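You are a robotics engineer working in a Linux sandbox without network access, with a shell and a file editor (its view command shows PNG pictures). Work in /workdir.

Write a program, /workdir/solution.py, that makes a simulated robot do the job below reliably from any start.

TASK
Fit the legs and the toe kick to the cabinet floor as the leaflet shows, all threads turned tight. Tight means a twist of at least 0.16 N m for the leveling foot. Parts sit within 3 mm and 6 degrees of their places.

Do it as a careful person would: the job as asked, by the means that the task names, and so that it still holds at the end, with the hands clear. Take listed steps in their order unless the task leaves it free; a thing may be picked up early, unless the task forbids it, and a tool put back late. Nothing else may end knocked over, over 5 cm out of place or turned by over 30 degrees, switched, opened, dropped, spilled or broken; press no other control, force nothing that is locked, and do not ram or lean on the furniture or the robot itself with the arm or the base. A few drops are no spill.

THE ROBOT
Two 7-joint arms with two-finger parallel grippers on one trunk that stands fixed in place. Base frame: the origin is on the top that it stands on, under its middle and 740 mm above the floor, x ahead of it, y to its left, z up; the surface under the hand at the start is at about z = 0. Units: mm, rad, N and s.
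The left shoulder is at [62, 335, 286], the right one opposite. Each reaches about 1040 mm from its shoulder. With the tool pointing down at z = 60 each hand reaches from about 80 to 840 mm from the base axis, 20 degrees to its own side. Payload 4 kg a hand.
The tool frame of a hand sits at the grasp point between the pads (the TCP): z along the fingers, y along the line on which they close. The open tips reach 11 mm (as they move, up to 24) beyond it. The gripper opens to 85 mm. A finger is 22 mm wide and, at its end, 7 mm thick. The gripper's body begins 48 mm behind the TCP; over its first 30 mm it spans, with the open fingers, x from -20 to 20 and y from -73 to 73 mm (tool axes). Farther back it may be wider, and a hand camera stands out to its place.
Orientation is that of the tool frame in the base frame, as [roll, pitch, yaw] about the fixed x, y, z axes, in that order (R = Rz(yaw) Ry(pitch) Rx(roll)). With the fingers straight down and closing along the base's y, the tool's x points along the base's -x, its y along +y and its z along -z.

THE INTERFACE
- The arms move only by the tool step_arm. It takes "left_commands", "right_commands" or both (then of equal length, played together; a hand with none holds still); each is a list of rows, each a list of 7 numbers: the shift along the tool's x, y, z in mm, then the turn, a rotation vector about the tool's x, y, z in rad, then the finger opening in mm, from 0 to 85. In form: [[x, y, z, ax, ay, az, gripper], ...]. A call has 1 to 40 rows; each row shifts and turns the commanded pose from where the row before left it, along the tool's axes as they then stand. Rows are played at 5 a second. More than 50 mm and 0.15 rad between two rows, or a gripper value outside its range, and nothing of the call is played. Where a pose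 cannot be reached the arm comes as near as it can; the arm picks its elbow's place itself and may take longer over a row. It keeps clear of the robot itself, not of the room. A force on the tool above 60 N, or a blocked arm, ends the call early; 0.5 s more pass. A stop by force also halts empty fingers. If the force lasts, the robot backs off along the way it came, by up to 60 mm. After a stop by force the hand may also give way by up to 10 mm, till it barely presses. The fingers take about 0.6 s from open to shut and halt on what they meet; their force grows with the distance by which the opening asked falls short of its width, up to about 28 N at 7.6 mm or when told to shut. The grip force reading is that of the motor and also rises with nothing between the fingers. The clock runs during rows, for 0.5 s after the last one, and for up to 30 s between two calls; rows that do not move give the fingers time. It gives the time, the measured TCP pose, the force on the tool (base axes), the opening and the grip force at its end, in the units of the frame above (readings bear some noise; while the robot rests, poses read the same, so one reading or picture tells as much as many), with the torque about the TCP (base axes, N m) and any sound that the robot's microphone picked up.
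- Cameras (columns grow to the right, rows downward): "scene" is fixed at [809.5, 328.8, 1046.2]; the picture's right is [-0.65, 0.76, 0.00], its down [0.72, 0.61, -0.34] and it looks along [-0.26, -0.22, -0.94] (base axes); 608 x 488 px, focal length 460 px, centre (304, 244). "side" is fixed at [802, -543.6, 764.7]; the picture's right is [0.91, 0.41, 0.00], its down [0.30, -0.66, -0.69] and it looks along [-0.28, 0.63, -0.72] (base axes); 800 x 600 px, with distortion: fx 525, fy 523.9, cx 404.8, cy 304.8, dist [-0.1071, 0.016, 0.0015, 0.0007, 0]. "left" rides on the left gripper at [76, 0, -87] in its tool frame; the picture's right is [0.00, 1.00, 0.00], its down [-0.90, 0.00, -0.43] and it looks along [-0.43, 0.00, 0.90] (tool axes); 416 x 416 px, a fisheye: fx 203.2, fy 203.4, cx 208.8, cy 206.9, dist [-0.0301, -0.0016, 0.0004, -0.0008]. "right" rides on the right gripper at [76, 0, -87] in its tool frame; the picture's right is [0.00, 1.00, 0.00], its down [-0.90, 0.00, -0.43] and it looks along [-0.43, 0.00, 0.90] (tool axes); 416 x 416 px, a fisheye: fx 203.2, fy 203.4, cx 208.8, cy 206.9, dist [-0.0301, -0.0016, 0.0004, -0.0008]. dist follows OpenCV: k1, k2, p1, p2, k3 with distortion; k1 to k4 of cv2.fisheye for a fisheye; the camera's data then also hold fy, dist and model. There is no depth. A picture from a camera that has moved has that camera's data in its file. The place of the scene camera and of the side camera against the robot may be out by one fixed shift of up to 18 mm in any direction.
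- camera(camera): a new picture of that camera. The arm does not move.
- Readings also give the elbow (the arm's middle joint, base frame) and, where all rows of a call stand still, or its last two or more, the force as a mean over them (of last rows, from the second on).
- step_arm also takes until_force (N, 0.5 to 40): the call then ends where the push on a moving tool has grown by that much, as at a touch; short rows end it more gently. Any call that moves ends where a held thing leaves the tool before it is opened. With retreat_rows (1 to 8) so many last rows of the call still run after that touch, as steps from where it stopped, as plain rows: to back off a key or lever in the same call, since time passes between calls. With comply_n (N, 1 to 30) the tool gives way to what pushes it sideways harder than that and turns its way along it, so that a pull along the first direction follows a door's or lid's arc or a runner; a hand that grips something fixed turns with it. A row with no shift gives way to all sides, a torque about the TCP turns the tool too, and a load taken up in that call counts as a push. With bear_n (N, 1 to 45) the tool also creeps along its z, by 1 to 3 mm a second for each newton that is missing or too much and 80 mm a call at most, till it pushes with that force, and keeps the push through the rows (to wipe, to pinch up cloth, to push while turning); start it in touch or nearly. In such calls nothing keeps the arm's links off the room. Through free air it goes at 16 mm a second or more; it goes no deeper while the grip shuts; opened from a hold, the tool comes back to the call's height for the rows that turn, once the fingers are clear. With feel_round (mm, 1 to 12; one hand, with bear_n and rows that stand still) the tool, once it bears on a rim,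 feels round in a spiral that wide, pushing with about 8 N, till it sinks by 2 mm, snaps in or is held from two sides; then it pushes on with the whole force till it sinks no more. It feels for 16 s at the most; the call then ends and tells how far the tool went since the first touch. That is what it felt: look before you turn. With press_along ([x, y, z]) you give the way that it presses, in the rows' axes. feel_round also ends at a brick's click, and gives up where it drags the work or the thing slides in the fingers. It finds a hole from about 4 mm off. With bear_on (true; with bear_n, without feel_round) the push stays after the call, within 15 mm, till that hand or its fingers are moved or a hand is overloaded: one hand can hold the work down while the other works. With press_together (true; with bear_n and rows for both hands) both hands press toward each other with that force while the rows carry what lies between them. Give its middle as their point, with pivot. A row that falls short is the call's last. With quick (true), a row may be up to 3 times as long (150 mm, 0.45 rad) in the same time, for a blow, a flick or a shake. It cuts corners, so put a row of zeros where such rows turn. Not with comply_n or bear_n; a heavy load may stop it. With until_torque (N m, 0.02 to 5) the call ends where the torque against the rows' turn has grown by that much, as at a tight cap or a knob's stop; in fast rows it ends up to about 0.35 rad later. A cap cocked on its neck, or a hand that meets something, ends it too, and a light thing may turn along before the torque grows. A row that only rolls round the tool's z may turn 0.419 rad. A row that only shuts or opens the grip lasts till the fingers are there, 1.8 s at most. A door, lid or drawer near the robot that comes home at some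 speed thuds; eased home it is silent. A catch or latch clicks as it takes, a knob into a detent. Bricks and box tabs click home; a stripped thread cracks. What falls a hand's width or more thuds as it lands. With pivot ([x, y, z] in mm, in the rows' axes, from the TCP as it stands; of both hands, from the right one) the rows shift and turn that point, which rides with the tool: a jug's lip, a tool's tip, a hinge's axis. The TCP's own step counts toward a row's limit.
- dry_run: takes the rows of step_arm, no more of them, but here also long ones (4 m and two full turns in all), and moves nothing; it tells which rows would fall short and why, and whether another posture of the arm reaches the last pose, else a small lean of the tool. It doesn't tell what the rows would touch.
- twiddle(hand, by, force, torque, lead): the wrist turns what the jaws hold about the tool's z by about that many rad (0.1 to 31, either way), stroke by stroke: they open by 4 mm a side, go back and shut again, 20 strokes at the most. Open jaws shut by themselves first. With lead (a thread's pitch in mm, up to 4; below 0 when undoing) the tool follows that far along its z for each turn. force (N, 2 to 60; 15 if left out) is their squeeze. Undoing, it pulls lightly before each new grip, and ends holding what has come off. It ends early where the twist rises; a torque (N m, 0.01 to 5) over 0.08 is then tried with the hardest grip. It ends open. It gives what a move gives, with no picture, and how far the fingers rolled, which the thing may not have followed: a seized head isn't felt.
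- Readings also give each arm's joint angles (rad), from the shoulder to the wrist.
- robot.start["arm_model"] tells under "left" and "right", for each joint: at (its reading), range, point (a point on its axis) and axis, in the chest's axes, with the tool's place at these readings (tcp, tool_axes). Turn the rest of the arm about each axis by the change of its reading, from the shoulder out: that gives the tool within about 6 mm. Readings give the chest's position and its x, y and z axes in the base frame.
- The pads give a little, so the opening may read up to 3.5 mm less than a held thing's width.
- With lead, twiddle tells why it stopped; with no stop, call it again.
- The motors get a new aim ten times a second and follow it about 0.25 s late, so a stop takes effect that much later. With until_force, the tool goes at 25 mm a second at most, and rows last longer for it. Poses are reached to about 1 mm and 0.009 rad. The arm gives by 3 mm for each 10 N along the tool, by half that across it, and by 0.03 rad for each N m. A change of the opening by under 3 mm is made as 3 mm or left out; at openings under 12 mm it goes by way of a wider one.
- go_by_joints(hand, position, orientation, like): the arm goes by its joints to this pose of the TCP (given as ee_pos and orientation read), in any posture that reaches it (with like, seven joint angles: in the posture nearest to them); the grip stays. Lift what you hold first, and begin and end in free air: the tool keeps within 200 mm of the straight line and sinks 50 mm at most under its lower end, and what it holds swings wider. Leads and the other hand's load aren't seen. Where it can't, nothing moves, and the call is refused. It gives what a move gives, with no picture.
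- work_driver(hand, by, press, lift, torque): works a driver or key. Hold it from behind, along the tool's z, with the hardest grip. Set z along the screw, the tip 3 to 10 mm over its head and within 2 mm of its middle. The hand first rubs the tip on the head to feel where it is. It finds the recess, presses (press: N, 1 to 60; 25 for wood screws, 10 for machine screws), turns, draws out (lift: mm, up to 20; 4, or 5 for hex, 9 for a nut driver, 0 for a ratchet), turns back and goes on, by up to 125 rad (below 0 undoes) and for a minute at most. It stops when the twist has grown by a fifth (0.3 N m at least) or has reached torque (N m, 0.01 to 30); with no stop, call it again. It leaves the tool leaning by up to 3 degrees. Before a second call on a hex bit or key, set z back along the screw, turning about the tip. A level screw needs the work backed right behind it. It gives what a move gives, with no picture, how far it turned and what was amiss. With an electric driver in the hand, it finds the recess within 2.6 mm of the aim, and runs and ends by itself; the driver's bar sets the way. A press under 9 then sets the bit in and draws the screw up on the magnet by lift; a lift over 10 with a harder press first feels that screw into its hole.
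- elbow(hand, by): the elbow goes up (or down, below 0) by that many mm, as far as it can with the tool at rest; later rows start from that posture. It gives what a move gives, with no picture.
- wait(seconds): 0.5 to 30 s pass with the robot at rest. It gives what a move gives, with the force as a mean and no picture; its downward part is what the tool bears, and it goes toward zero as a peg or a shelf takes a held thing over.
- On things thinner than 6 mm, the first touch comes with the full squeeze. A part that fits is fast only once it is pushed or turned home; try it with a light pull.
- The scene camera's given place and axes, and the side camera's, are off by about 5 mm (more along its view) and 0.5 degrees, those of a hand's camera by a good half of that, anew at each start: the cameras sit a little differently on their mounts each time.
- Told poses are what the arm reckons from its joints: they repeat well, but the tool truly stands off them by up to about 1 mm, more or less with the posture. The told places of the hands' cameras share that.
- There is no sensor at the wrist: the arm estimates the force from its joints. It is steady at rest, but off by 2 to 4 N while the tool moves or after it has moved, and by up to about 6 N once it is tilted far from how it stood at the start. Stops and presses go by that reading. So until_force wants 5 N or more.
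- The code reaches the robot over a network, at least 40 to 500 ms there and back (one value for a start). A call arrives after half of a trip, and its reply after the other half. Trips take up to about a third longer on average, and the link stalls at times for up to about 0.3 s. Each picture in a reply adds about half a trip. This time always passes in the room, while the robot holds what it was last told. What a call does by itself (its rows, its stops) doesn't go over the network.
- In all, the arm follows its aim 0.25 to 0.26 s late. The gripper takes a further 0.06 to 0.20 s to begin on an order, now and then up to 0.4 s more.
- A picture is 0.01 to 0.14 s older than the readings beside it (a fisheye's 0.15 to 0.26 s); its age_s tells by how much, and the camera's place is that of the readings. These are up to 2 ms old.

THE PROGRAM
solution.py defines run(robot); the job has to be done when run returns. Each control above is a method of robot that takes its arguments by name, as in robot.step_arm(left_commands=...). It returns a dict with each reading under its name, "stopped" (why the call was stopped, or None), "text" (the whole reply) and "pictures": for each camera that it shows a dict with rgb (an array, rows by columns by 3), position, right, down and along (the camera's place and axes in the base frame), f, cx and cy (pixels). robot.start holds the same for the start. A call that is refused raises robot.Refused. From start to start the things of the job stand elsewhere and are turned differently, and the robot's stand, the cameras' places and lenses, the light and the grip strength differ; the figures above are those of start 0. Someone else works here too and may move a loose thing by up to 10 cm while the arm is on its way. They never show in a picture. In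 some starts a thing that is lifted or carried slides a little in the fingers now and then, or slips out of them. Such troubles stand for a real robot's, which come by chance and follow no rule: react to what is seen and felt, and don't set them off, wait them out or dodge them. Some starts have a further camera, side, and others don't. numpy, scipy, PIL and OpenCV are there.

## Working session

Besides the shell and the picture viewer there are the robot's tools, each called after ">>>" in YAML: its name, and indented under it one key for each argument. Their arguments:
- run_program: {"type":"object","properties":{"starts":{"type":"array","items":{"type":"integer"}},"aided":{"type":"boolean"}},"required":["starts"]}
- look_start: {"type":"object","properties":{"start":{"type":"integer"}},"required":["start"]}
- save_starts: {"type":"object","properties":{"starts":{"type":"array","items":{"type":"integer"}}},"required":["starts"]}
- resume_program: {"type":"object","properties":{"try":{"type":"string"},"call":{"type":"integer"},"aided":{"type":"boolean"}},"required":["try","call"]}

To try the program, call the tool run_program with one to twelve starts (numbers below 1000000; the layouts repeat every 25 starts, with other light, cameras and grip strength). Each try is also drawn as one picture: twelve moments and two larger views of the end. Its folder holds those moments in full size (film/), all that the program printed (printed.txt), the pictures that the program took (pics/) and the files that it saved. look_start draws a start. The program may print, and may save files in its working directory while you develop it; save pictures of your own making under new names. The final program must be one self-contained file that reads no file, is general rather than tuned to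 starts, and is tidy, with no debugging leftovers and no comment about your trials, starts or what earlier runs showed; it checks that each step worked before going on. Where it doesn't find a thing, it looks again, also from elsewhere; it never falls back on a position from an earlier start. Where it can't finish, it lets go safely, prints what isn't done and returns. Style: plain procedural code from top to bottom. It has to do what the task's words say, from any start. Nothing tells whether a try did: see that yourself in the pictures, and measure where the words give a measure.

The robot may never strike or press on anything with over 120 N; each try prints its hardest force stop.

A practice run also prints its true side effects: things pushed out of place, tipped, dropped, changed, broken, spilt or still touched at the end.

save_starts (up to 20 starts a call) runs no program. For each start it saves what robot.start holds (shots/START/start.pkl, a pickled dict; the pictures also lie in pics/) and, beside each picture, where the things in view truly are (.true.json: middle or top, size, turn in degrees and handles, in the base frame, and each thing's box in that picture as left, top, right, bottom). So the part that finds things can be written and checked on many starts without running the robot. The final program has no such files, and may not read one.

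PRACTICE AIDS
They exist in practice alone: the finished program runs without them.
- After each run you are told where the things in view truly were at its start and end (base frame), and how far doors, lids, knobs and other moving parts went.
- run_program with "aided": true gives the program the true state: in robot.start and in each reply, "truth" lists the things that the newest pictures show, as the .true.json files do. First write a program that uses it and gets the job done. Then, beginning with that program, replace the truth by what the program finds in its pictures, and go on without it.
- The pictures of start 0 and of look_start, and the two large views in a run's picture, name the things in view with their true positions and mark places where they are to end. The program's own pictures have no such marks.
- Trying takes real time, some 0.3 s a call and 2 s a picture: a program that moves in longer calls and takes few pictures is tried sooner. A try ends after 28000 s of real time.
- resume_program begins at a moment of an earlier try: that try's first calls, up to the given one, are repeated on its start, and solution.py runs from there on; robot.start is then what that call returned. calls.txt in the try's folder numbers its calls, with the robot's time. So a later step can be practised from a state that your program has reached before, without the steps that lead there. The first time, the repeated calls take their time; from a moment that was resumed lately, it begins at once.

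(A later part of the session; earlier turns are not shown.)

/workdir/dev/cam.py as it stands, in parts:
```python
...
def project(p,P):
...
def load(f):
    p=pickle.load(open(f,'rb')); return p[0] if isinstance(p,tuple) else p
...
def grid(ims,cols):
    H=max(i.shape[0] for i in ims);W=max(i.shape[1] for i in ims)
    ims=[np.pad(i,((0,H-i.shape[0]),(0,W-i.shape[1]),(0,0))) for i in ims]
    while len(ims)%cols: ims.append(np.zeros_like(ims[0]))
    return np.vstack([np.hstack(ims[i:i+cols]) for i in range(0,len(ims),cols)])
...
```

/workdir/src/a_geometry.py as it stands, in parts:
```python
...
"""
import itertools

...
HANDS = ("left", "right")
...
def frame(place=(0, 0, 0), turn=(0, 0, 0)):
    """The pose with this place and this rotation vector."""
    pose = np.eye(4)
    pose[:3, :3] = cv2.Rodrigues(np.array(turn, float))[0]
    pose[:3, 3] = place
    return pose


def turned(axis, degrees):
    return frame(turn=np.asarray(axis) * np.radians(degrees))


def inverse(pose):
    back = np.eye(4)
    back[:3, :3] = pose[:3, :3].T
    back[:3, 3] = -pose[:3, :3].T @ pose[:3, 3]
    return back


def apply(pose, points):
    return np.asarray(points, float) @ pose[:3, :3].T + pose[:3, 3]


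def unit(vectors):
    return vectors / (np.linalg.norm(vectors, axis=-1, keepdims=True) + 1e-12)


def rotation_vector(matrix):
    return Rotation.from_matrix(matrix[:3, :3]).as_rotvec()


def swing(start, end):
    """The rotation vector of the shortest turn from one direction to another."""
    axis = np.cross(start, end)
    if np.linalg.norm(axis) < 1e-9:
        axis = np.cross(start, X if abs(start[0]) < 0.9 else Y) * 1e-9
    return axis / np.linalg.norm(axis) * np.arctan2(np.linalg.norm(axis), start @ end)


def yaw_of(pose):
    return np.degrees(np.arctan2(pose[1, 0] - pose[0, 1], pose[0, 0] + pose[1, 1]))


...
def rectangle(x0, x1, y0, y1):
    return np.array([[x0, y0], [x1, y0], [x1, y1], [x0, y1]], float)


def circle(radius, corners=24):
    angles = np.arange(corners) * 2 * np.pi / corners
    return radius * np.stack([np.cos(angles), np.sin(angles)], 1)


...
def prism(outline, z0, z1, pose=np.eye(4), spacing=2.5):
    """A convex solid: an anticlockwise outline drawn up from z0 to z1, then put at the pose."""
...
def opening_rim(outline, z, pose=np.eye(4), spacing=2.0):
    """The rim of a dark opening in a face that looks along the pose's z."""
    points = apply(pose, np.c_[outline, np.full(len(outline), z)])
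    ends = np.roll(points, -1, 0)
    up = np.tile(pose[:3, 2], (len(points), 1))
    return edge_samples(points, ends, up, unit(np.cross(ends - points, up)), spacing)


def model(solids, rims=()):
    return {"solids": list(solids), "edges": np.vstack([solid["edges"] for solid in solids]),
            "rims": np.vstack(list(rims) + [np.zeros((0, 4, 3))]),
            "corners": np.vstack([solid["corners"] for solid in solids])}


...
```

View /workdir/v.png

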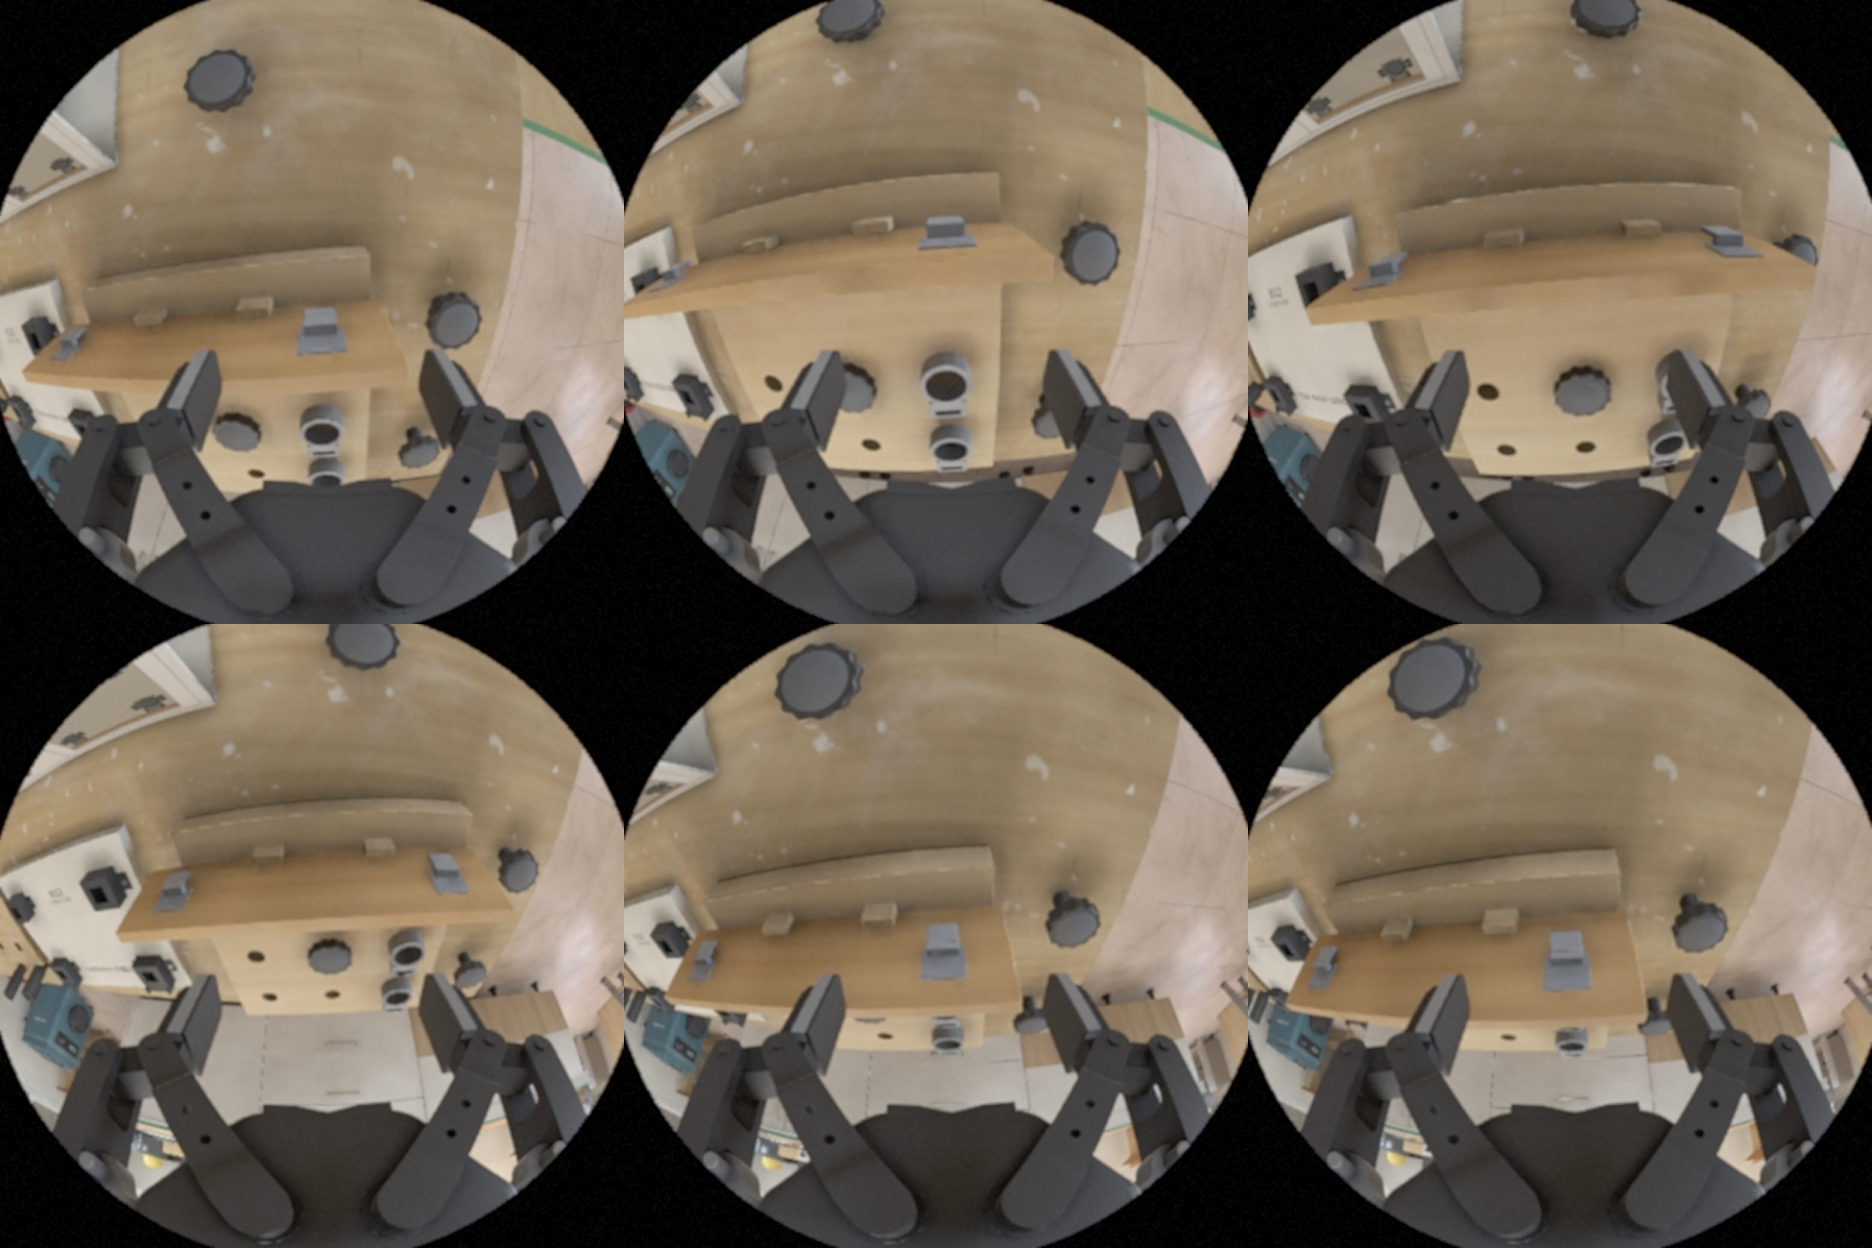

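View /workdir/v2.png

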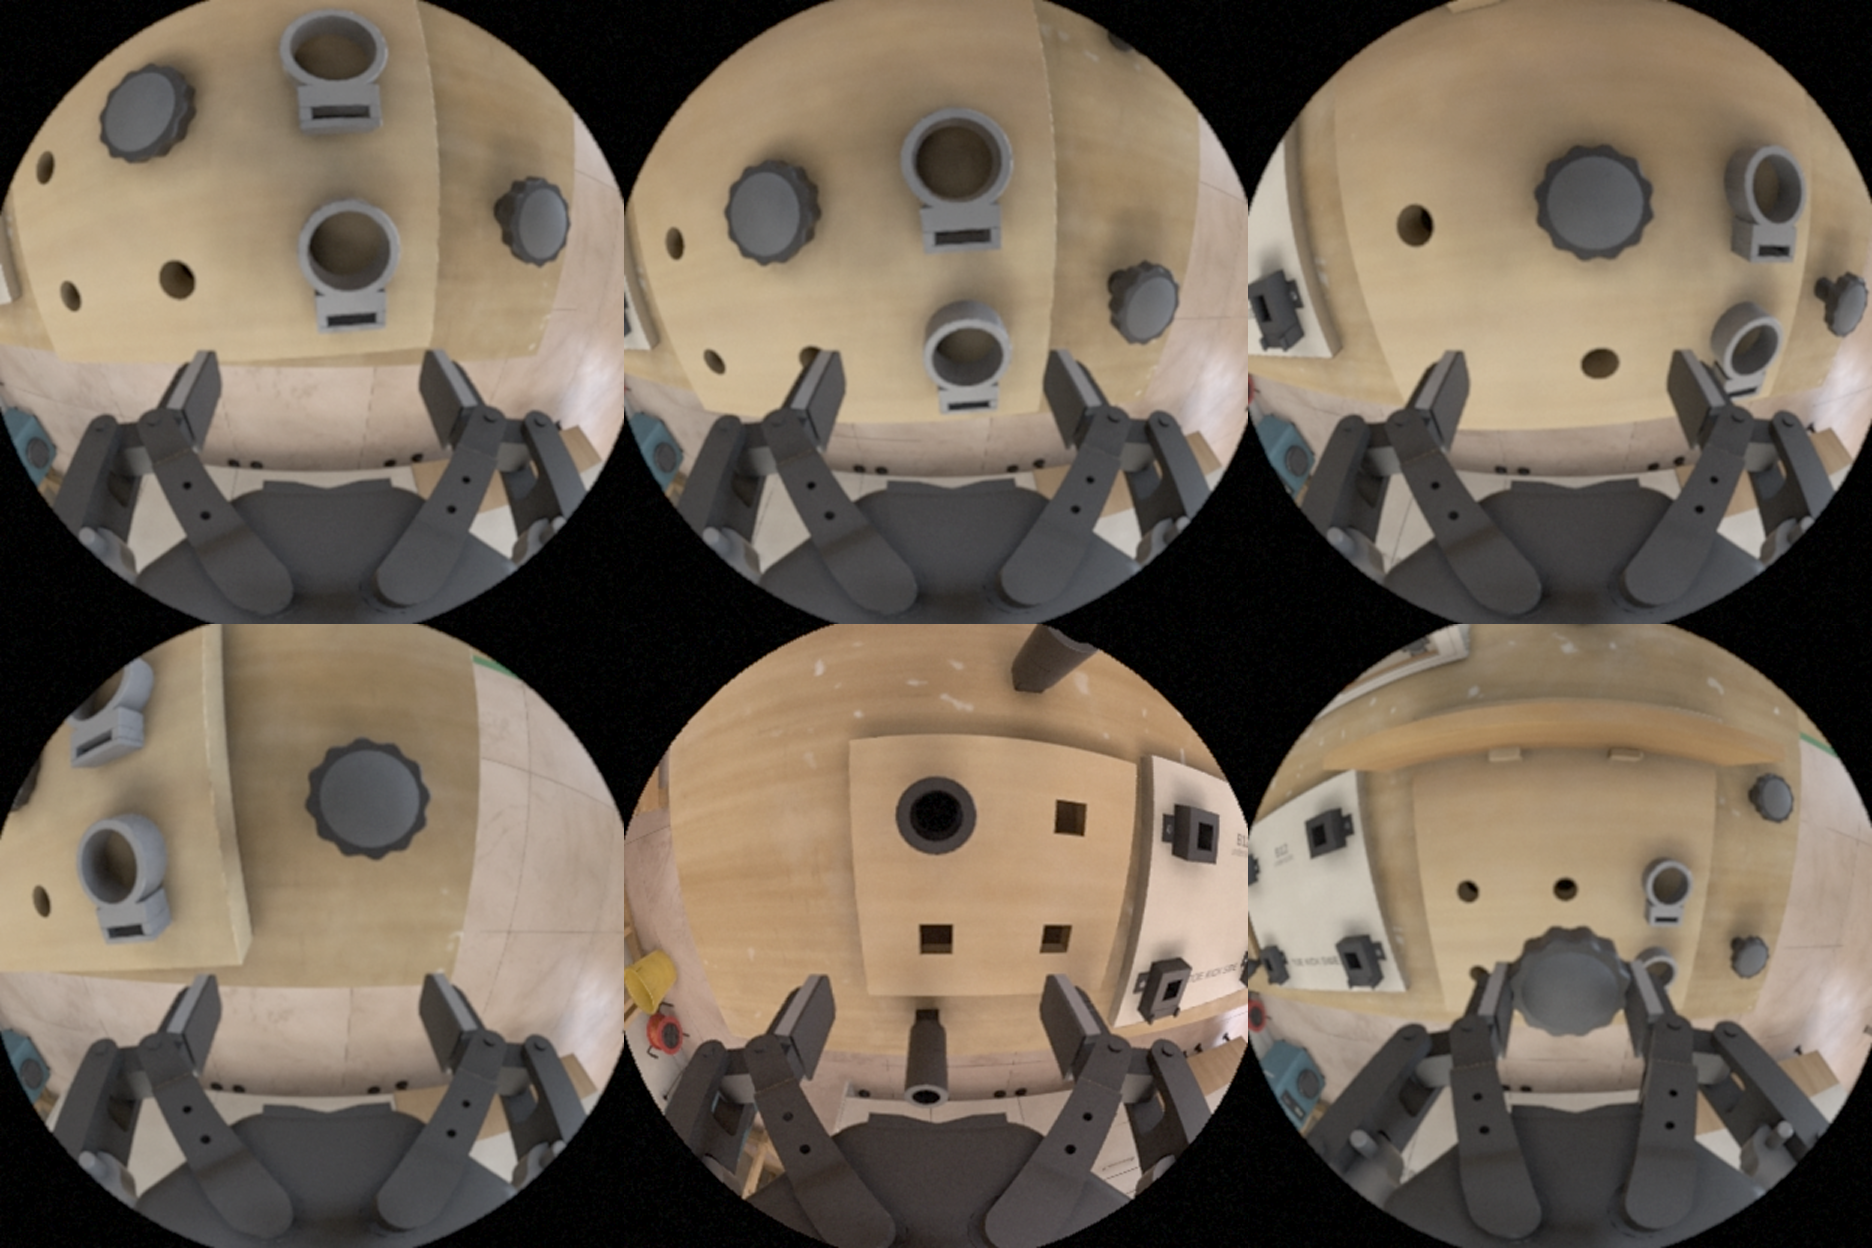

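```bash
cd /workdir; python3 - <<'E'
import pickle,numpy as np,json
np.set_printoptions(precision=2,suppress=True,linewidth=160)
L,m=pickle.load(open('runs/009_start13/log.pkl','rb'))
for h in m:
    print(h)
    if isinstance(m[h],dict):
        for k,v in m[h].items(): print('  ',k,np.array(v).tolist())
    else: print(m[h])
for s in range(25):
    t=json.load(open(f'shots/{s}/pics/000_scene.true.json'))['things']
    f=[o for o in t if o['name']=='cabinet floor'][0]; a=np.radians(f['yaw']-90); c=np.array(f['centre'][:2])
    R=np.array([[np.cos(a),-np.sin(a)],[np.sin(a),np.cos(a)]])
    print(s,c,f['yaw']-90,'L->FR',np.linalg.norm(c+R@[72,-105]-[62,335]).round(),'R->FL',np.linalg.norm(c+R@[72,105]-[62,-335]).round(),'L board',np.linalg.norm(c+R@[118,0]-[62,335]).round(), 'odd',[(o['name'][-4:],o['centre'],o['yaw'],o['tilt']) for o in t if o['name'] in('leg tube','leveling foot') and (o['tilt']>0 or min(np.hypot(o['centre'][0]-62,abs(o['centre'][1])-335),999)<260 or np.hypot(o['centre'][0]-62,abs(o['centre'][1])-335)>660)])
E
cat runs/010_start13/calls.txt | tail -5
```

```text
left
   at [-0.67614, 0.5311, -1.25297, 1.58022, 0.51068, 1.4015, 2.51799]
   range [[-3.05433, 3.05433], [-2.19911, 2.19911], [-3.05433, 3.05433], [0.03491, 2.53073], [-3.05433, 3.05433], [-2.04204, 2.04204], [-3.05433, 3.05433]]
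   point [[60.0, 330.0, -128.3], [56.6, 334.2, 0.0], [135.8, 405.8, 181.4], [216.1, 467.7, 365.9], [380.1, 343.0, 334.3], [464.9, 281.9, 316.6], [465.1, 281.6, 149.2]]
   axis [[0.0, 0.0, -1.0], [-0.6258, 0.78, 0.0], [0.3951, 0.317, 0.8622], [0.4434, 0.7563, -0.4812], [0.8008, -0.5754, -0.1664], [0.5836, 0.812, 0.0009], [0.0023, -0.0005, -1.0]]
   slides [False, False, False, False, False, False, False]
   tcp [465.5, 281.6, 7.1]
   tool_axes [[-1.0, -0.0005, -0.0023], [-0.0005, 1.0, -0.0005], [0.0023, -0.0005, -1.0]]
right
   at [0.19111, 0.41225, -0.51627, 1.44827, 0.20403, 1.33518, 2.42199]
   range [[-3.05433, 3.05433], [-2.19911, 2.19911], [-3.05433, 3.05433], [0.03491, 2.53073], [-3.05433, 3.05433], [-2.04204, 2.04204], [-3.05433, 3.05433]]
   point [[60.0, -330.0, -128.3], [61.0, -335.3, 0.0], [145.0, -325.5, 192.8], [223.8, -304.6, 386.8], [372.4, -166.2, 339.4], [449.8, -98.2, 314.6], [449.5, -98.0, 147.1]]
   axis [[0.0, 0.0, 1.0], [-0.19, 0.9818, 0.0], [-0.3933, -0.0761, -0.9162], [-0.6093, 0.7679, 0.1978], [-0.7314, -0.6406, 0.2338], [-0.6587, 0.7524, 0.0007], [0.0007, -0.0004, 1.0]]
   slides [False, False, False, False, False, False, False]
   tcp [449.4, -98.0, 5.1]
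   tool_axes [[-1.0, 0.0004, 0.0007], [0.0004, 1.0, 0.0004], [-0.0007, 0.0004, -1.0]]
0 [521.   7.] 4.0 L->FR 687.0 R->FL 691.0 L board 659.0 odd [('foot', [232.0, 374.0, 21.0], 169.0, 0)]
1 [495. -43.] 1.0 L->FR 699.0 R->FL 642.0 L board 667.0 odd [('tube', [329.0, -394.0, 16.0], 96.0, 90), ('foot', [661.0, 210.0, 26.0], -167.0, 4), ('foot', [320.0, 247.0, 18.0], 73.0, 62)]
2 [462.  11.] 1.0 L->FR 638.0 R->FL 652.0 L board 610.0 odd [('tube', [211.0, -316.0, 45.0], -72.0, 0), ('foot', [233.0, 347.0, 21.0], 81.0, 0)]
3 [519. -45.] 0.0 L->FR 718.0 R->FL 660.0 L board 689.0 odd [('foot', [307.0, 337.0, 24.0], 83.0, 90), ('foot', [218.0, 272.0, 21.0], -136.0, 0)]
4 [527. -32.] 0.0 L->FR 715.0 R->FL 674.0 L board 689.0 odd [('foot', [662.0, 185.0, 26.0], -2.0, 7), ('foot', [662.0, 272.0, 26.0], -162.0, 5), ('foot', [263.0, 334.0, 21.0], -2.0, 0)]
5 [508. -39.] -1.0 L->FR 705.0 R->FL 656.0 L board 678.0 odd [('tube', [270.0, -301.0, 45.0], -79.0, 0), ('foot', [292.0, 275.0, 21.0], -82.0, 0)]
6 [465.  14.] 6.0 L->FR 641.0 R->FL 654.0 L board 605.0 odd [('tube', [295.0, -276.0, 45.0], 104.0, 0)]
7 [504. -25.] 0.0 L->FR 693.0 R->FL 661.0 L board 666.0 odd [('tube', [678.0, -55.0, 45.0], 114.0, 0)]
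8 [484. -28.] 1.0 L->FR 681.0 R->FL 643.0 L board 650.0 odd [('foot', [663.0, 326.0, 25.0], 18.0, 9), ('foot', [289.0, 275.0, 21.0], 112.0, 0)]
9 [510.  30.] 0.0 L->FR 662.0 R->FL 701.0 L board 643.0 odd []
10 [510. -20.] 0.0 L->FR 694.0 R->FL 668.0 L board 668.0 odd [('foot', [661.0, 278.0, 26.0], 77.0, 4)]
11 [437. -34.] 2.0 L->FR 652.0 R->FL 603.0 L board 613.0 odd [('foot', [207.0, 271.0, 21.0], 158.0, 0)]
12 [500.  65.] 1.0 L->FR 634.0 R->FL 717.0 L board 617.0 odd [('tube', [285.0, -231.0, 45.0], -70.0, 0)]
13 [510. -20.] 0.0 L->FR 694.0 R->FL 668.0 L board 668.0 odd []
14 [510. -20.] 0.0 L->FR 694.0 R->FL 668.0 L board 668.0 odd [('tube', [679.0, 16.0, 45.0], 13.0, 0), ('foot', [315.0, 249.0, 24.0], -96.0, 90)]
15 [505. -23.] 1.0 L->FR 693.0 R->FL 662.0 L board 664.0 odd [('tube', [308.0, -267.0, 45.0], -69.0, 0)]
16 [510. -20.] 0.0 L->FR 694.0 R->FL 668.0 L board 668.0 odd [('tube', [256.0, -246.0, 45.0], -140.0, 0)]
17 [512. -41.] -3.0 L->FR 708.0 R->FL 659.0 L board 684.0 odd []
18 [499. -51.] 1.0 L->FR 708.0 R->FL 640.0 L board 675.0 odd [('tube', [239.0, -274.0, 45.0], 10.0, 0)]
19 [500.  19.] 0.0 L->FR 661.0 R->FL 686.0 L board 640.0 odd [('tube', [252.0, -236.0, 45.0], 158.0, 0), ('tube', [277.0, -333.0, 45.0], -17.0, 0), ('foot', [689.0, 380.0, 24.0], -87.0, 90), ('foot', [307.0, 286.0, 24.0], -100.0, 90)]
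20 [523. -29.] -4.0 L->FR 708.0 R->FL 676.0 L board 688.0 odd [('foot', [319.0, 284.0, 18.0], 84.0, 62)]
21 [478. -34.] -1.0 L->FR 680.0 R->FL 635.0 L board 650.0 odd [('tube', [688.0, 31.0, 45.0], 44.0, 0)]
22 [496. -42.] -3.0 L->FR 697.0 R->FL 646.0 L board 672.0 odd [('foot', [254.0, 329.0, 21.0], -150.0, 0)]
23 [510.  30.] 0.0 L->FR 662.0 R->FL 701.0 L board 643.0 odd []
24 [482.  12.] -5.0 L->FR 649.0 R->FL 670.0 L board 632.0 odd [('tube', [255.0, -394.0, 45.0], 120.0, 0), ('foot', [179.0, 293.0, 21.0], -24.0, 0)]
179 406.8 s camera
180 408.7 s step_arm
181 408.9 s camera
182 409.1 s camera
183 409.3 s camera
```

```bash
cd /workdir; ls runs/010_start13/pics | head; cat > dev/p1.py <<'E'
from dims import *
import json
def px(p,P,r=1):
    uv=proj(p,np.array(P,float)); u,v=np.round(uv).astype(int)
    if np.hypot(u-208,v-207)>185 or v>228: return None
    return p['rgb'][v-r:v+r+1,u-r:u+r+1].reshape(-1,3).mean(0)
for s in range(25):
    st=pickle.load(open(f'/workdir/shots/{s}/start.pkl','rb')); t=json.load(open(f'/workdir/shots/{s}/pics/000_scene.true.json'))['things']
    for h in('left','right'):
        p=st['pictures'][h]; out={}
        rgb=cv2.GaussianBlur(p['rgb'],(0,0),1).astype(float)
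        g=np.median(rgb[350:395,185:230].reshape(-1,3),0)
        sel=rgb[20:228,60:350].reshape(-1,3); c=(sel[:,0]-sel[:,2])/(sel[:,0]+sel[:,2]+1); w=np.median(sel[c>np.percentile(c,60)],0)
        for o in t:
            c=np.array(o['centre'])
            k={'cabinet floor':[[0,0,-5]],'leveling foot':[[0,0,20]],'leg tube':[[0,0,10]],'foot rack':[[0,-50,8]],'leg stand':[[0,0,10]]}.get(o['name'],[])
            for d in k:
                q=px(p,c+d)
                if q is not None: out.setdefault(o['name'][-5:],q)
        f=lambda q:f"{q.sum()/3:3.0f}/{(q[0]-q[2])/(q[0]+q[2]):.2f}"
        if s<16: print(s,h[0],'palm',f(g),'wood',f(w),*[k+' '+f(q) for k,q in out.items()])
E
cd dev; python3 p1.py
```

```text
173_scene.json
173_scene.png
178_scene.json
178_scene.png
196_scene.json
196_scene.png
205_left.json
205_left.png
208_right.json
208_right.png
0 l palm  39/-0.01 wood  99/0.30 floor 167/0.08  foot  74/0.01  rack 129/0.24
0 r palm  43/0.06 wood 114/0.34  tube  43/0.11  rack 146/0.29 stand 135/0.33
1 l palm  37/0.15 wood 126/0.32 floor 211/0.11  foot  96/0.06  rack 168/0.25
1 r palm  33/0.15 wood 124/0.30 floor 200/0.10  tube  38/0.22  foot  87/0.30  rack 153/0.25 stand 148/0.28
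2 l palm  35/0.04 wood 115/0.32 floor 187/0.12  foot  69/0.05  rack 150/0.27
2 r palm  35/0.06 wood 113/0.33 floor 195/0.13  tube  30/0.20  foot  72/0.06  rack 150/0.28 stand 140/0.30
3 l palm  28/0.11 wood 119/0.31 floor 210/0.10  foot  42/0.18  rack 157/0.26 stand 149/0.29
3 r palm  30/0.13 wood 134/0.32 floor 207/0.13  tube  37/0.23  foot  84/0.08  rack 152/0.29 stand 153/0.31
4 l palm  34/0.03 wood 112/0.32 floor 185/0.12  foot  75/0.02  rack 148/0.26 stand 135/0.28
4 r palm  43/-0.01 wood 127/0.28 floor 212/0.08  tube  50/0.02  foot  87/-0.01  rack 160/0.22 stand 156/0.24
5 l palm  36/0.07 wood 131/0.31 floor 216/0.12  foot  83/0.04 stand 161/0.28  rack 144/0.29
5 r palm  31/0.10 wood 119/0.32 floor 187/0.13  tube  35/0.16  foot  78/0.06 stand 140/0.30  rack 126/0.29
6 l palm  45/0.09 wood 123/0.34 floor 186/0.12  foot  90/0.03  rack 151/0.25
6 r palm  40/0.09 wood 109/0.32 floor 176/0.11  tube  46/0.09  foot  93/0.05  rack 138/0.26 stand 135/0.29
7 l palm  43/0.09 wood 121/0.33 floor 203/0.11  foot  89/0.05  rack 160/0.26 stand 144/0.30
7 r palm  42/0.05 wood 117/0.28 floor 189/0.08  tube  18/0.07  foot  96/0.02  rack 144/0.24 stand 138/0.26
8 l palm  36/0.11 wood 106/0.36 floor 179/0.16  foot  85/0.07  rack 145/0.31
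8 r palm  38/0.09 wood 105/0.34 floor 176/0.14  tube  37/0.14  foot  77/0.07  rack 142/0.29 stand 133/0.31
9 l palm  40/0.01 wood 103/0.29 floor 188/0.09  foot  73/0.01  rack 118/0.25
9 r palm  32/0.03 wood 108/0.29 floor 172/0.08  tube  50/0.04  foot  73/0.01  rack 120/0.22 stand 127/0.25
10 l palm  42/0.08 wood 118/0.31 floor 196/0.11  foot  85/0.04  rack 155/0.26
10 r palm  46/0.09 wood 110/0.33 floor 184/0.12  tube  26/0.11  foot  87/0.05  rack 144/0.27 stand 131/0.31
11 l palm  31/0.17 wood 128/0.38 floor 220/0.17  tube  40/0.22  foot  84/0.11  rack 154/0.33
11 r palm  26/0.12 wood 116/0.33 floor 206/0.14  tube  32/0.19  foot 100/0.08  rack 160/0.27 stand 131/0.31
12 l palm  40/0.03 wood 120/0.31 floor 181/0.12  foot  78/0.05 stand 136/0.29  rack 123/0.28
12 r palm  33/0.02 wood 100/0.30 floor 166/0.10  tube  30/0.10  foot  83/0.02 stand 115/0.29  rack 123/0.25
13 l palm  32/0.14 wood 111/0.34 floor 183/0.12  tube  31/0.18  foot  81/0.06  rack 143/0.28
13 r palm  38/0.08 wood 126/0.29 floor 212/0.09  tube  40/0.13  foot  90/0.03  rack 163/0.24 stand 143/0.28
14 l palm  40/0.11 wood 115/0.35 floor 195/0.14  foot  85/0.08  rack 157/0.29
14 r palm  33/0.14 wood 122/0.34 floor 193/0.14  tube  39/0.21  foot  79/0.07  rack 150/0.30 stand 139/0.31
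15 l palm  38/0.01 wood 103/0.28 floor 156/0.09  foot  71/0.00  rack 106/0.26 stand 117/0.25
15 r palm  47/0.01 wood 109/0.29 floor 175/0.09  tube  30/0.05  foot  84/0.00  rack 121/0.21 stand 137/0.25
```

```bash
cd /workdir; cat > src/b_things.py <<'E'


# ---------------------------------------------------------------- the things of the job

SOCKETS = [(72, 105), (72, -105), (-72, 105), (-72, -105)]      # the first two: toe kick side
PANEL_TOP, SOCKET_TOP, TUBE_LENGTH, FOOT_LENGTH, BOARD_HEIGHT = 18, 40, 90, 42, 85


def socket_solids(x, y):
    at = frame((x, y, 0))
    solids = [prism(rectangle(-22, 35.6 if x > 0 else 22, -22, 22), PANEL_TOP, SOCKET_TOP, at),
              prism(rectangle(-12, 12, -36, 36), PANEL_TOP, 21, at)]
    if x > 0:
        solids += [prism(rectangle(24, 35.6, side - 2.6, side + 2.6), 30, 46, at)
                   for side in (-19.4, 19.4)]
    return solids


def lobes():
    """Six lenses whose tips are the twelve lobes of a foot's head."""
    lens = np.array([[24, -1], [24, 1], [18, 8], [-18, 8], [-24, 1], [-24, -1], [-18, -8], [18, -8]])
    return [prism(lens, 28, 39, turned(Z, angle)) for angle in range(0, 180, 30)]


def hook_solids(y):
    return [prism(rectangle(-7, -6, y - 15, y + 15), 45, 70),
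            prism(rectangle(-16, -6, y - 10, y + 10), 50, 54),
            prism(rectangle(-16, -13, y - 10, y + 10), 30, 54)]


def square_rims(places, half, z):
    return [opening_rim(rectangle(-half, half, -half, half), z, frame((x, y, 0))) for x, y in places]


SHAPES = {
    "tube": model([prism(rectangle(-11, 11, -11, 11), 0, 22, spacing=1.2), prism(circle(16), 22, 90)],
                  [opening_rim(circle(10), 90)]),
    "ring": model([prism(circle(20.5), 0, 20), prism(rectangle(12, 35.5, -16, 16), 0, 20)]),
    "foot": model([prism(circle(9.5, 16), 0, 28), prism(circle(22), 28, 41)] + lobes()),
    "hooks": model(hook_solids(105) + hook_solids(-105)),
    "board": model([prism(rectangle(-6, 6, -150, 150), 0, BOARD_HEIGHT, spacing=5)]
                   + hook_solids(105) + hook_solids(-105)),
    "sockets": model(sum((socket_solids(x, y) for x, y in SOCKETS), [])),
    "floor": model([prism(rectangle(-130, 130, -150, 150), 0, PANEL_TOP, spacing=8)]
                   + sum((socket_solids(x, y) for x, y in SOCKETS), [])),
    "rack": model([prism(rectangle(-150, 150, -130, 130), 0, 34, spacing=8)]),
    "stand": model([prism(rectangle(-95, 95, -100, 100), 0, 20, spacing=8)]),
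    "leaflet": model([prism(np.array([[-96, 0], [97, 0], [-96, 266]]), -210, 210, turned(X, 90), 12)]),
    "arm base": model([prism(circle(52, 12), 0, 340, spacing=100)]),
}


# ---------------------------------------------------------------- the gripper

def finger_tip(opening):
    """How far the finger tips reach beyond the TCP."""
    return np.sqrt(57.5 ** 2 - (opening / 2 - 5.7) ** 2) - 33.2


@functools.lru_cache(maxsize=None)
def gripper_shape(opening):
    """The gripper with its wrist and camera in the tool frame, at an opening in whole mm."""
    tip, pad = finger_tip(opening), opening / 2
    joint = np.array([pad + 7.5, tip - 44.3])
    closing = np.arcsin(36.8 / 57.5) - np.arcsin((pad - 5.7) / 57.5)
    crank = np.array([30.6, -84]) + 31.8 * np.array([np.cos(closing - 0.13), np.sin(closing - 0.13)])
    pins = np.array([joint, joint + (18.2, -6.8), crank, (30.6, -84), (13, -77.5)])
    links = (pins[:, None] + circle(7, 8)).reshape(-1, 2)
    finger = np.array([[pad, tip], [pad + 7.5, tip], [pad + 14, tip - 38], [pad, tip - 42]])
    across = np.array([[0, 0, 1, 0], [1, 0, 0, 0], [0, 1, 0, 0], [0, 0, 0, 1]], float)
    solids = []
    for side in (1, -1):
        for outline, half in ((finger, 11), (links, 20)):
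            hull = cv2.convexHull((outline * (side, 1)).astype(np.float32))[:, 0].astype(float)
            solids.append(prism(hull, -half, half, across, 6))
    solids.append(prism(circle(1, 12) * (38, 44), -140, -63, spacing=12))
    seen = model(solids)
    solids.append(prism(rectangle(40, 100, -24, 24), -122, -72, spacing=8))
    solids.append(prism(circle(50, 12), -350, -125, spacing=30))
    return {"seen": seen, "points": model(solids)["edges"][:, 0]}
E
sed -i 's/^import itertools/import functools\nimport itertools/' src/a_geometry.py
cat > src/e_motion.py <<'E'


# ---------------------------------------------------------------- the arms

TRANSIT = 235               # height of the TCP at which a held part clears everything
WRIST_BEHIND = 309.5        # from the TCP back to the wrist
WRIST_RANGE = (262, 724)    # distances from the shoulder at which the wrist moves well
SIDE = {"left": 1, "right": -1}


def pointing_down(place, heading=0.0, lean=0.0):
    """A tool pose with the camera towards the heading; a lean raises the camera's side."""
    return frame(place) @ turned(Z, heading) @ turned(X, 180) @ turned(Y, lean)


def tool_pose(job, hand):
    pose = frame(job["last"][hand + "_ee_pos"])
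    pose[:3, :3] = Rotation.from_euler("xyz", job["last"][hand + "_orientation"]).as_matrix()
    return pose


def joints_of(job, hand):
    return np.array(job["last"][hand + "_joint angles"], float)


def arm_of(start, hand):
    told = start["arm_model"][hand]
    chest = frame(start["chest position"])
    chest[:3, :3] = np.array(start["chest axes"]).T
    tool = frame(told["tcp"])
    tool[:3, :3] = Rotation.from_matrix(np.array(told["tool_axes"]).T).as_matrix()
    points = apply(chest, told["point"])
    return {"at": np.array(told["at"]), "range": np.array(told["range"]), "tool": chest @ tool,
            "points": points, "axes": unit(np.array(told["axis"]) @ chest[:3, :3].T),
            "shoulder": np.r_[points[0, :2], points[1, 2]]}


def forward(arm, joints):
    """The tool's pose, and a point and the axis of each joint."""
    pose, points, axes = np.eye(4), [], []
    for point, axis, angle in zip(arm["points"], arm["axes"], joints - arm["at"]):
        points.append(apply(pose, point))
        axes.append(pose[:3, :3] @ axis)
        step = frame(turn=axis * angle)
        step[:3, 3] = point - step[:3, :3] @ point
        pose = pose @ step
    return pose @ arm["tool"], np.array(points), np.array(axes)


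def follow(arm, joints, goal):
    """The joint angles that the arm takes for a nearby goal: the least change that gets there."""
    for _ in range(10):
        pose, points, axes = forward(arm, joints)
        turn = cv2.Rodrigues(goal[:3, :3] @ pose[:3, :3].T)[0][:, 0]
        miss = np.r_[(goal[:3, 3] - pose[:3, 3]) / 300, turn]
        if np.abs(miss).max() < 4e-3:
            break
        rates = np.vstack([np.cross(axes, pose[:3, 3] - points).T / 300, axes.T])
        change = rates.T @ np.linalg.solve(rates @ rates.T + 1e-4 * np.eye(6), miss)
        joints = joints + change / max(1, np.abs(change).max() / 0.4)
    return joints


def wrist_of(pose):
    return pose[:3, 3] - WRIST_BEHIND * pose[:3, 2]


def in_reach(arm, pose):
    """A quick test: wrist neither too far nor too near, and ahead of its shoulder."""
    wrist = wrist_of(pose) - arm["shoulder"]
    return (WRIST_RANGE[0] < np.linalg.norm(wrist) < WRIST_RANGE[1]
            and np.linalg.norm(wrist[:2]) > 170 and wrist[0] > 90)


def line(arm, joints, start, end, step=45):
    """Poses from start to end, rolling the way that keeps the last joint off its stop."""
    shift, tip = end[:3, 3] - start[:3, 3], swing(start[:3, 2], end[:3, 2])

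    def between(share, roll):
        pose = frame(turn=tip * share) @ start @ frame(turn=Z * roll * share)
        pose[:3, 3] = start[:3, 3] + shift * share
        return pose

    roll = np.radians(yaw_of(inverse(between(1, 0)) @ end))
    if abs(roll) > 0.5 or np.linalg.norm(shift) > 150:
        for share in np.linspace(0.2, 1, 5):
            joints = follow(arm, joints, between(share, 0))
        sense = np.sign(arm["axes"][6] @ arm["tool"][:3, 2])
        roll -= sense * 2 * np.pi * np.round((joints[6] + sense * roll) / (2 * np.pi))
    count = int(max(np.linalg.norm(shift) / step, np.hypot(np.linalg.norm(tip), roll) / 0.14)) + 1
    return [between(index / count, roll) for index in range(1, count + 1)]


def play(job, hand, poses, opening=None, **options):
    """Moves the tool through the poses. Returns why it stopped early, or None."""
    if opening is not None:
        job["opening"][hand] = float(opening)
    before, rows = tool_pose(job, hand), []
    for pose in poses:
        step = inverse(before) @ pose
        rows.append([*step[:3, 3].tolist(), *rotation_vector(step).tolist(), job["opening"][hand]])
        before = pose
    for first in range(0, len(rows), 40):
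        job["last"] = job["robot"].step_arm(**{hand + "_commands": rows[first:first + 40]}, **options)
        if job["last"]["stopped"]:
            return job["last"]["stopped"]
    return None


def move(job, hand, goal, opening=None, step=45, **options):
    """A straight move."""
    poses = line(job["arms"][hand], joints_of(job, hand), tool_pose(job, hand), goal, step)
    return play(job, hand, poses + ([] if options else [goal]), opening, **options)
E
cat > dev/x1.py <<'E'

import pickle
np.set_printoptions(precision=2,suppress=True,linewidth=160)
def truth(r,name): return [o for o in r['truth'] if o['name']==name]
def snap(job,h,name):
    r=job['last']=job['robot'].camera(camera=h); p=dict(r['pictures'][h]); p['tool']=tool_pose(job,h); p['width']=r[h+'_grip_width']; p['hand']=h
    p['other']=tool_pose(job,'left' if h=='right' else 'right')
    pickle.dump((p,r.get('truth')),open(f'{name}.pkl','wb'))
def brief(job,h,tag=''):
    r=job['last']; extra=[l for l in r['text'].split('\n') if not any(l.startswith(k) for k in('left_','right_','chest','time','left joints','right joints'))]
    print(f"[{r['time']:.1f}] {tag} p={r[h+'_ee_pos']} o={r[h+'_orientation']} F={r[h+'_force']} T={r[h+'_ft_torque']} w={r[h+'_grip_width']} q={r[h+'_joint angles']}",*extra)
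def go(job,h,p,hd,lean=0,opening=None,**kw):
    g=pointing_down(p,hd,lean); s=move(job,h,g,opening,**kw)
    e=tool_pose(job,h)[:3,3]-g[:3,3]
    if s or np.linalg.norm(e)>3: brief(job,h,f'GO {p} {hd}')
def begin(robot):
    job={'robot':robot,'last':robot.start,'opening':{h:85. for h in HANDS},'arms':{h:arm_of(robot.start,h) for h in HANDS}}
    return job
def survey(job):
    robot=job['robot']
    for h in HANDS:
        s=SIDE[h]; go(job,h,(380,s*400,300),0); job['last']=robot.elbow(hand=h,by=200); brief(job,h,'elbow')
    for h in HANDS:
        s=SIDE[h]
        for i,(x,y,hd) in enumerate([(330,520,90),(580,520,90),(580,350,90),(330,350,90),(330,190,90),(580,190,90),(560,40,90),(370,40,90),(370,230,-90),(580,400,-90)]):
            go(job,h,(x,s*(y-76*np.sign(hd)),270),s*hd); snap(job,h,f'sv_{h}{i}')
        f=np.array(truth(robot.start,'cabinet floor')[0]['centre'])*[1,1,0]
        for i,(x,y,z,hd) in enumerate([(0,100,190,-90),(0,-10,130,-90),(-60,0,130,0),(0,10,130,90),(-80,60,200,0)]):
            go(job,h,f+(x,s*y,z),s*hd); snap(job,h,f'cal_{h}{i}')
        go(job,h,(380,s*400,300),0)
E
cat > dev/x1run.py <<'E'
def run(robot):
    job=begin(robot); survey(job); brief(job,'left','end'); brief(job,'right','end')
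E
cat src/a_geometry.py src/b_things.py src/e_motion.py dev/x1.py dev/x1run.py > solution.py
python3 - <<'E'
import solution as S, numpy as np, pickle,sys,cv2
sys.path.insert(0,'dev'); from cam import *
print(S.pointing_down((0,0,0),0,30).round(2))
st=pickle.load(open('shots/0/start.pkl','rb')); a=S.arm_of(st,'left'); print(S.forward(a,np.array(st['left_joint angles']))[0].round(2),a['shoulder'])
ims=[]
for f,w in (('runs/005_start0/ring0.pkl',85),('runs/006_start0/held_foot.pkl',48),('runs/006_start0/held_board.pkl',12),('runs/010_start13/boardpreR.pkl',60)):
    p=load(f); q=dict(p); q['position']=np.array([76,0,-87.]); q['right']=np.array([0,1.,0]); q['down']=np.array([-.902,0,-.431]); q['along']=np.array([-.431,0,.902])
    g=S.gripper_shape(w); print(len(g['points']))
    im=cv2.resize(gam(p['rgb'][...,::-1]),None,fx=2,fy=2)
    for u in project(q,g['seen']['edges'][:,0]): cv2.circle(im,tuple((u*2+1).astype(int)),1,(0,255,0),-1)
    ims.append(im[350:])
cv2.imwrite('v.png',grid(ims,2))
E
```

```text
[[ 0.87  0.    0.5   0.  ]
 [ 0.   -1.   -0.    0.  ]
 [ 0.5   0.   -0.87  0.  ]
 [ 0.    0.    0.    1.  ]]
[[ -1.     0.    -0.   523.95]
 [  0.     1.    -0.   442.  ]
 [  0.    -0.    -1.   259.1 ]
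 [  0.     0.     0.     1.  ]] [ 60.07 330.09 285.9 ]
790
790
786
790
```

View /workdir/v.png

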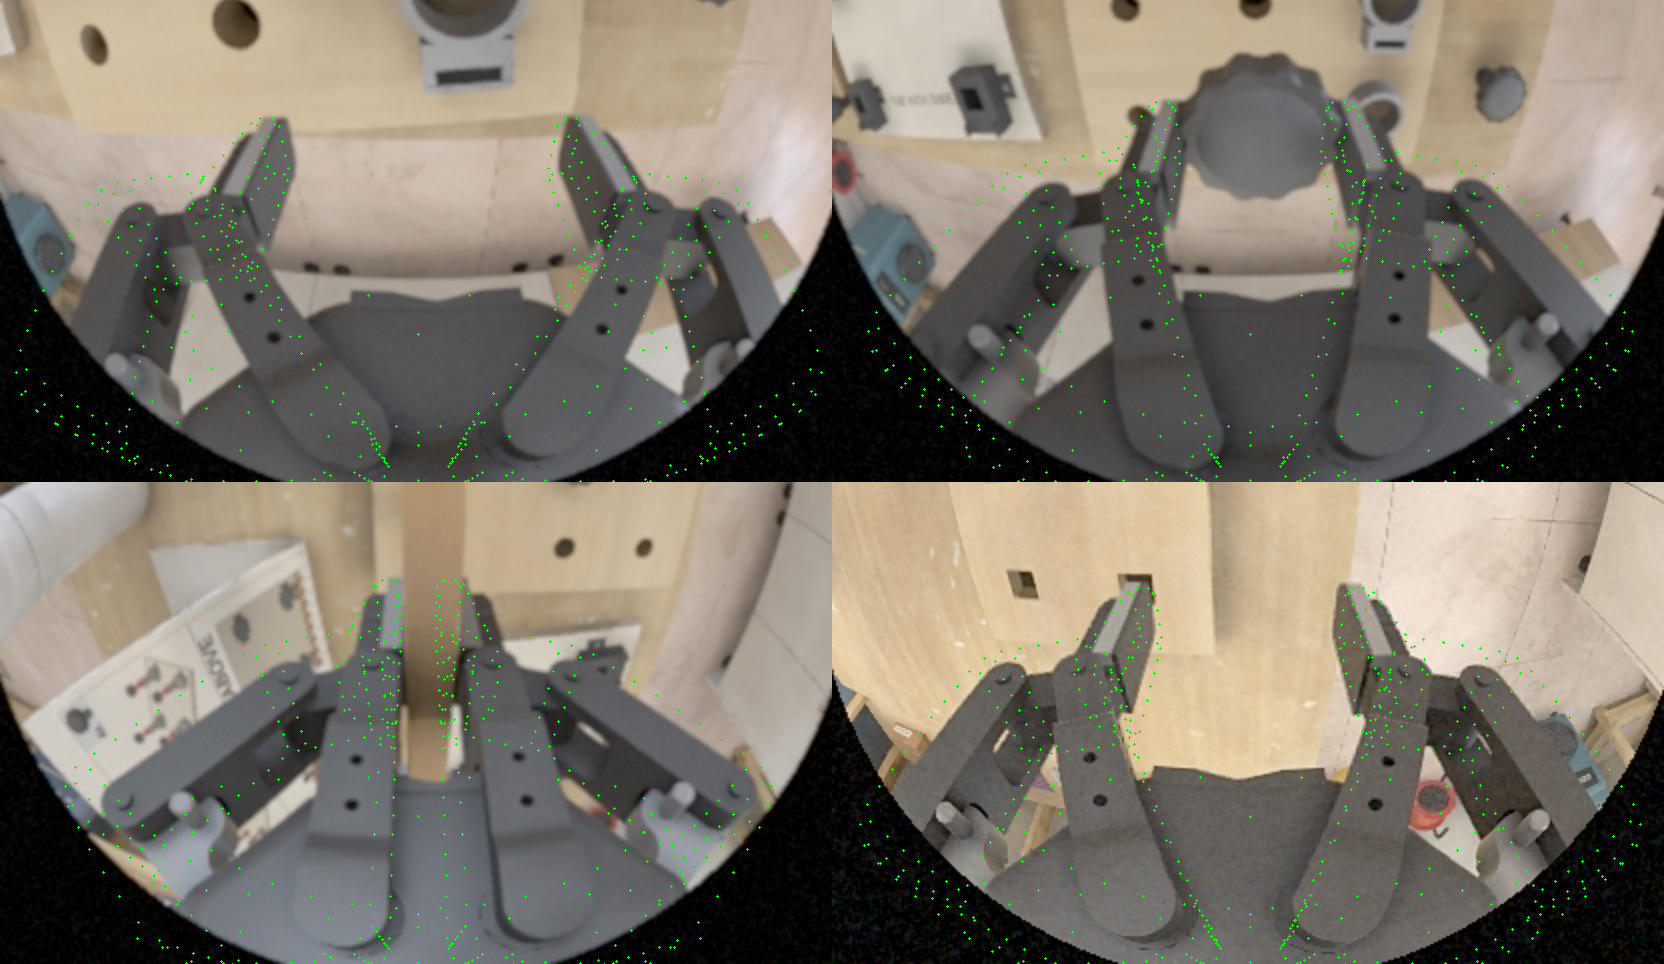

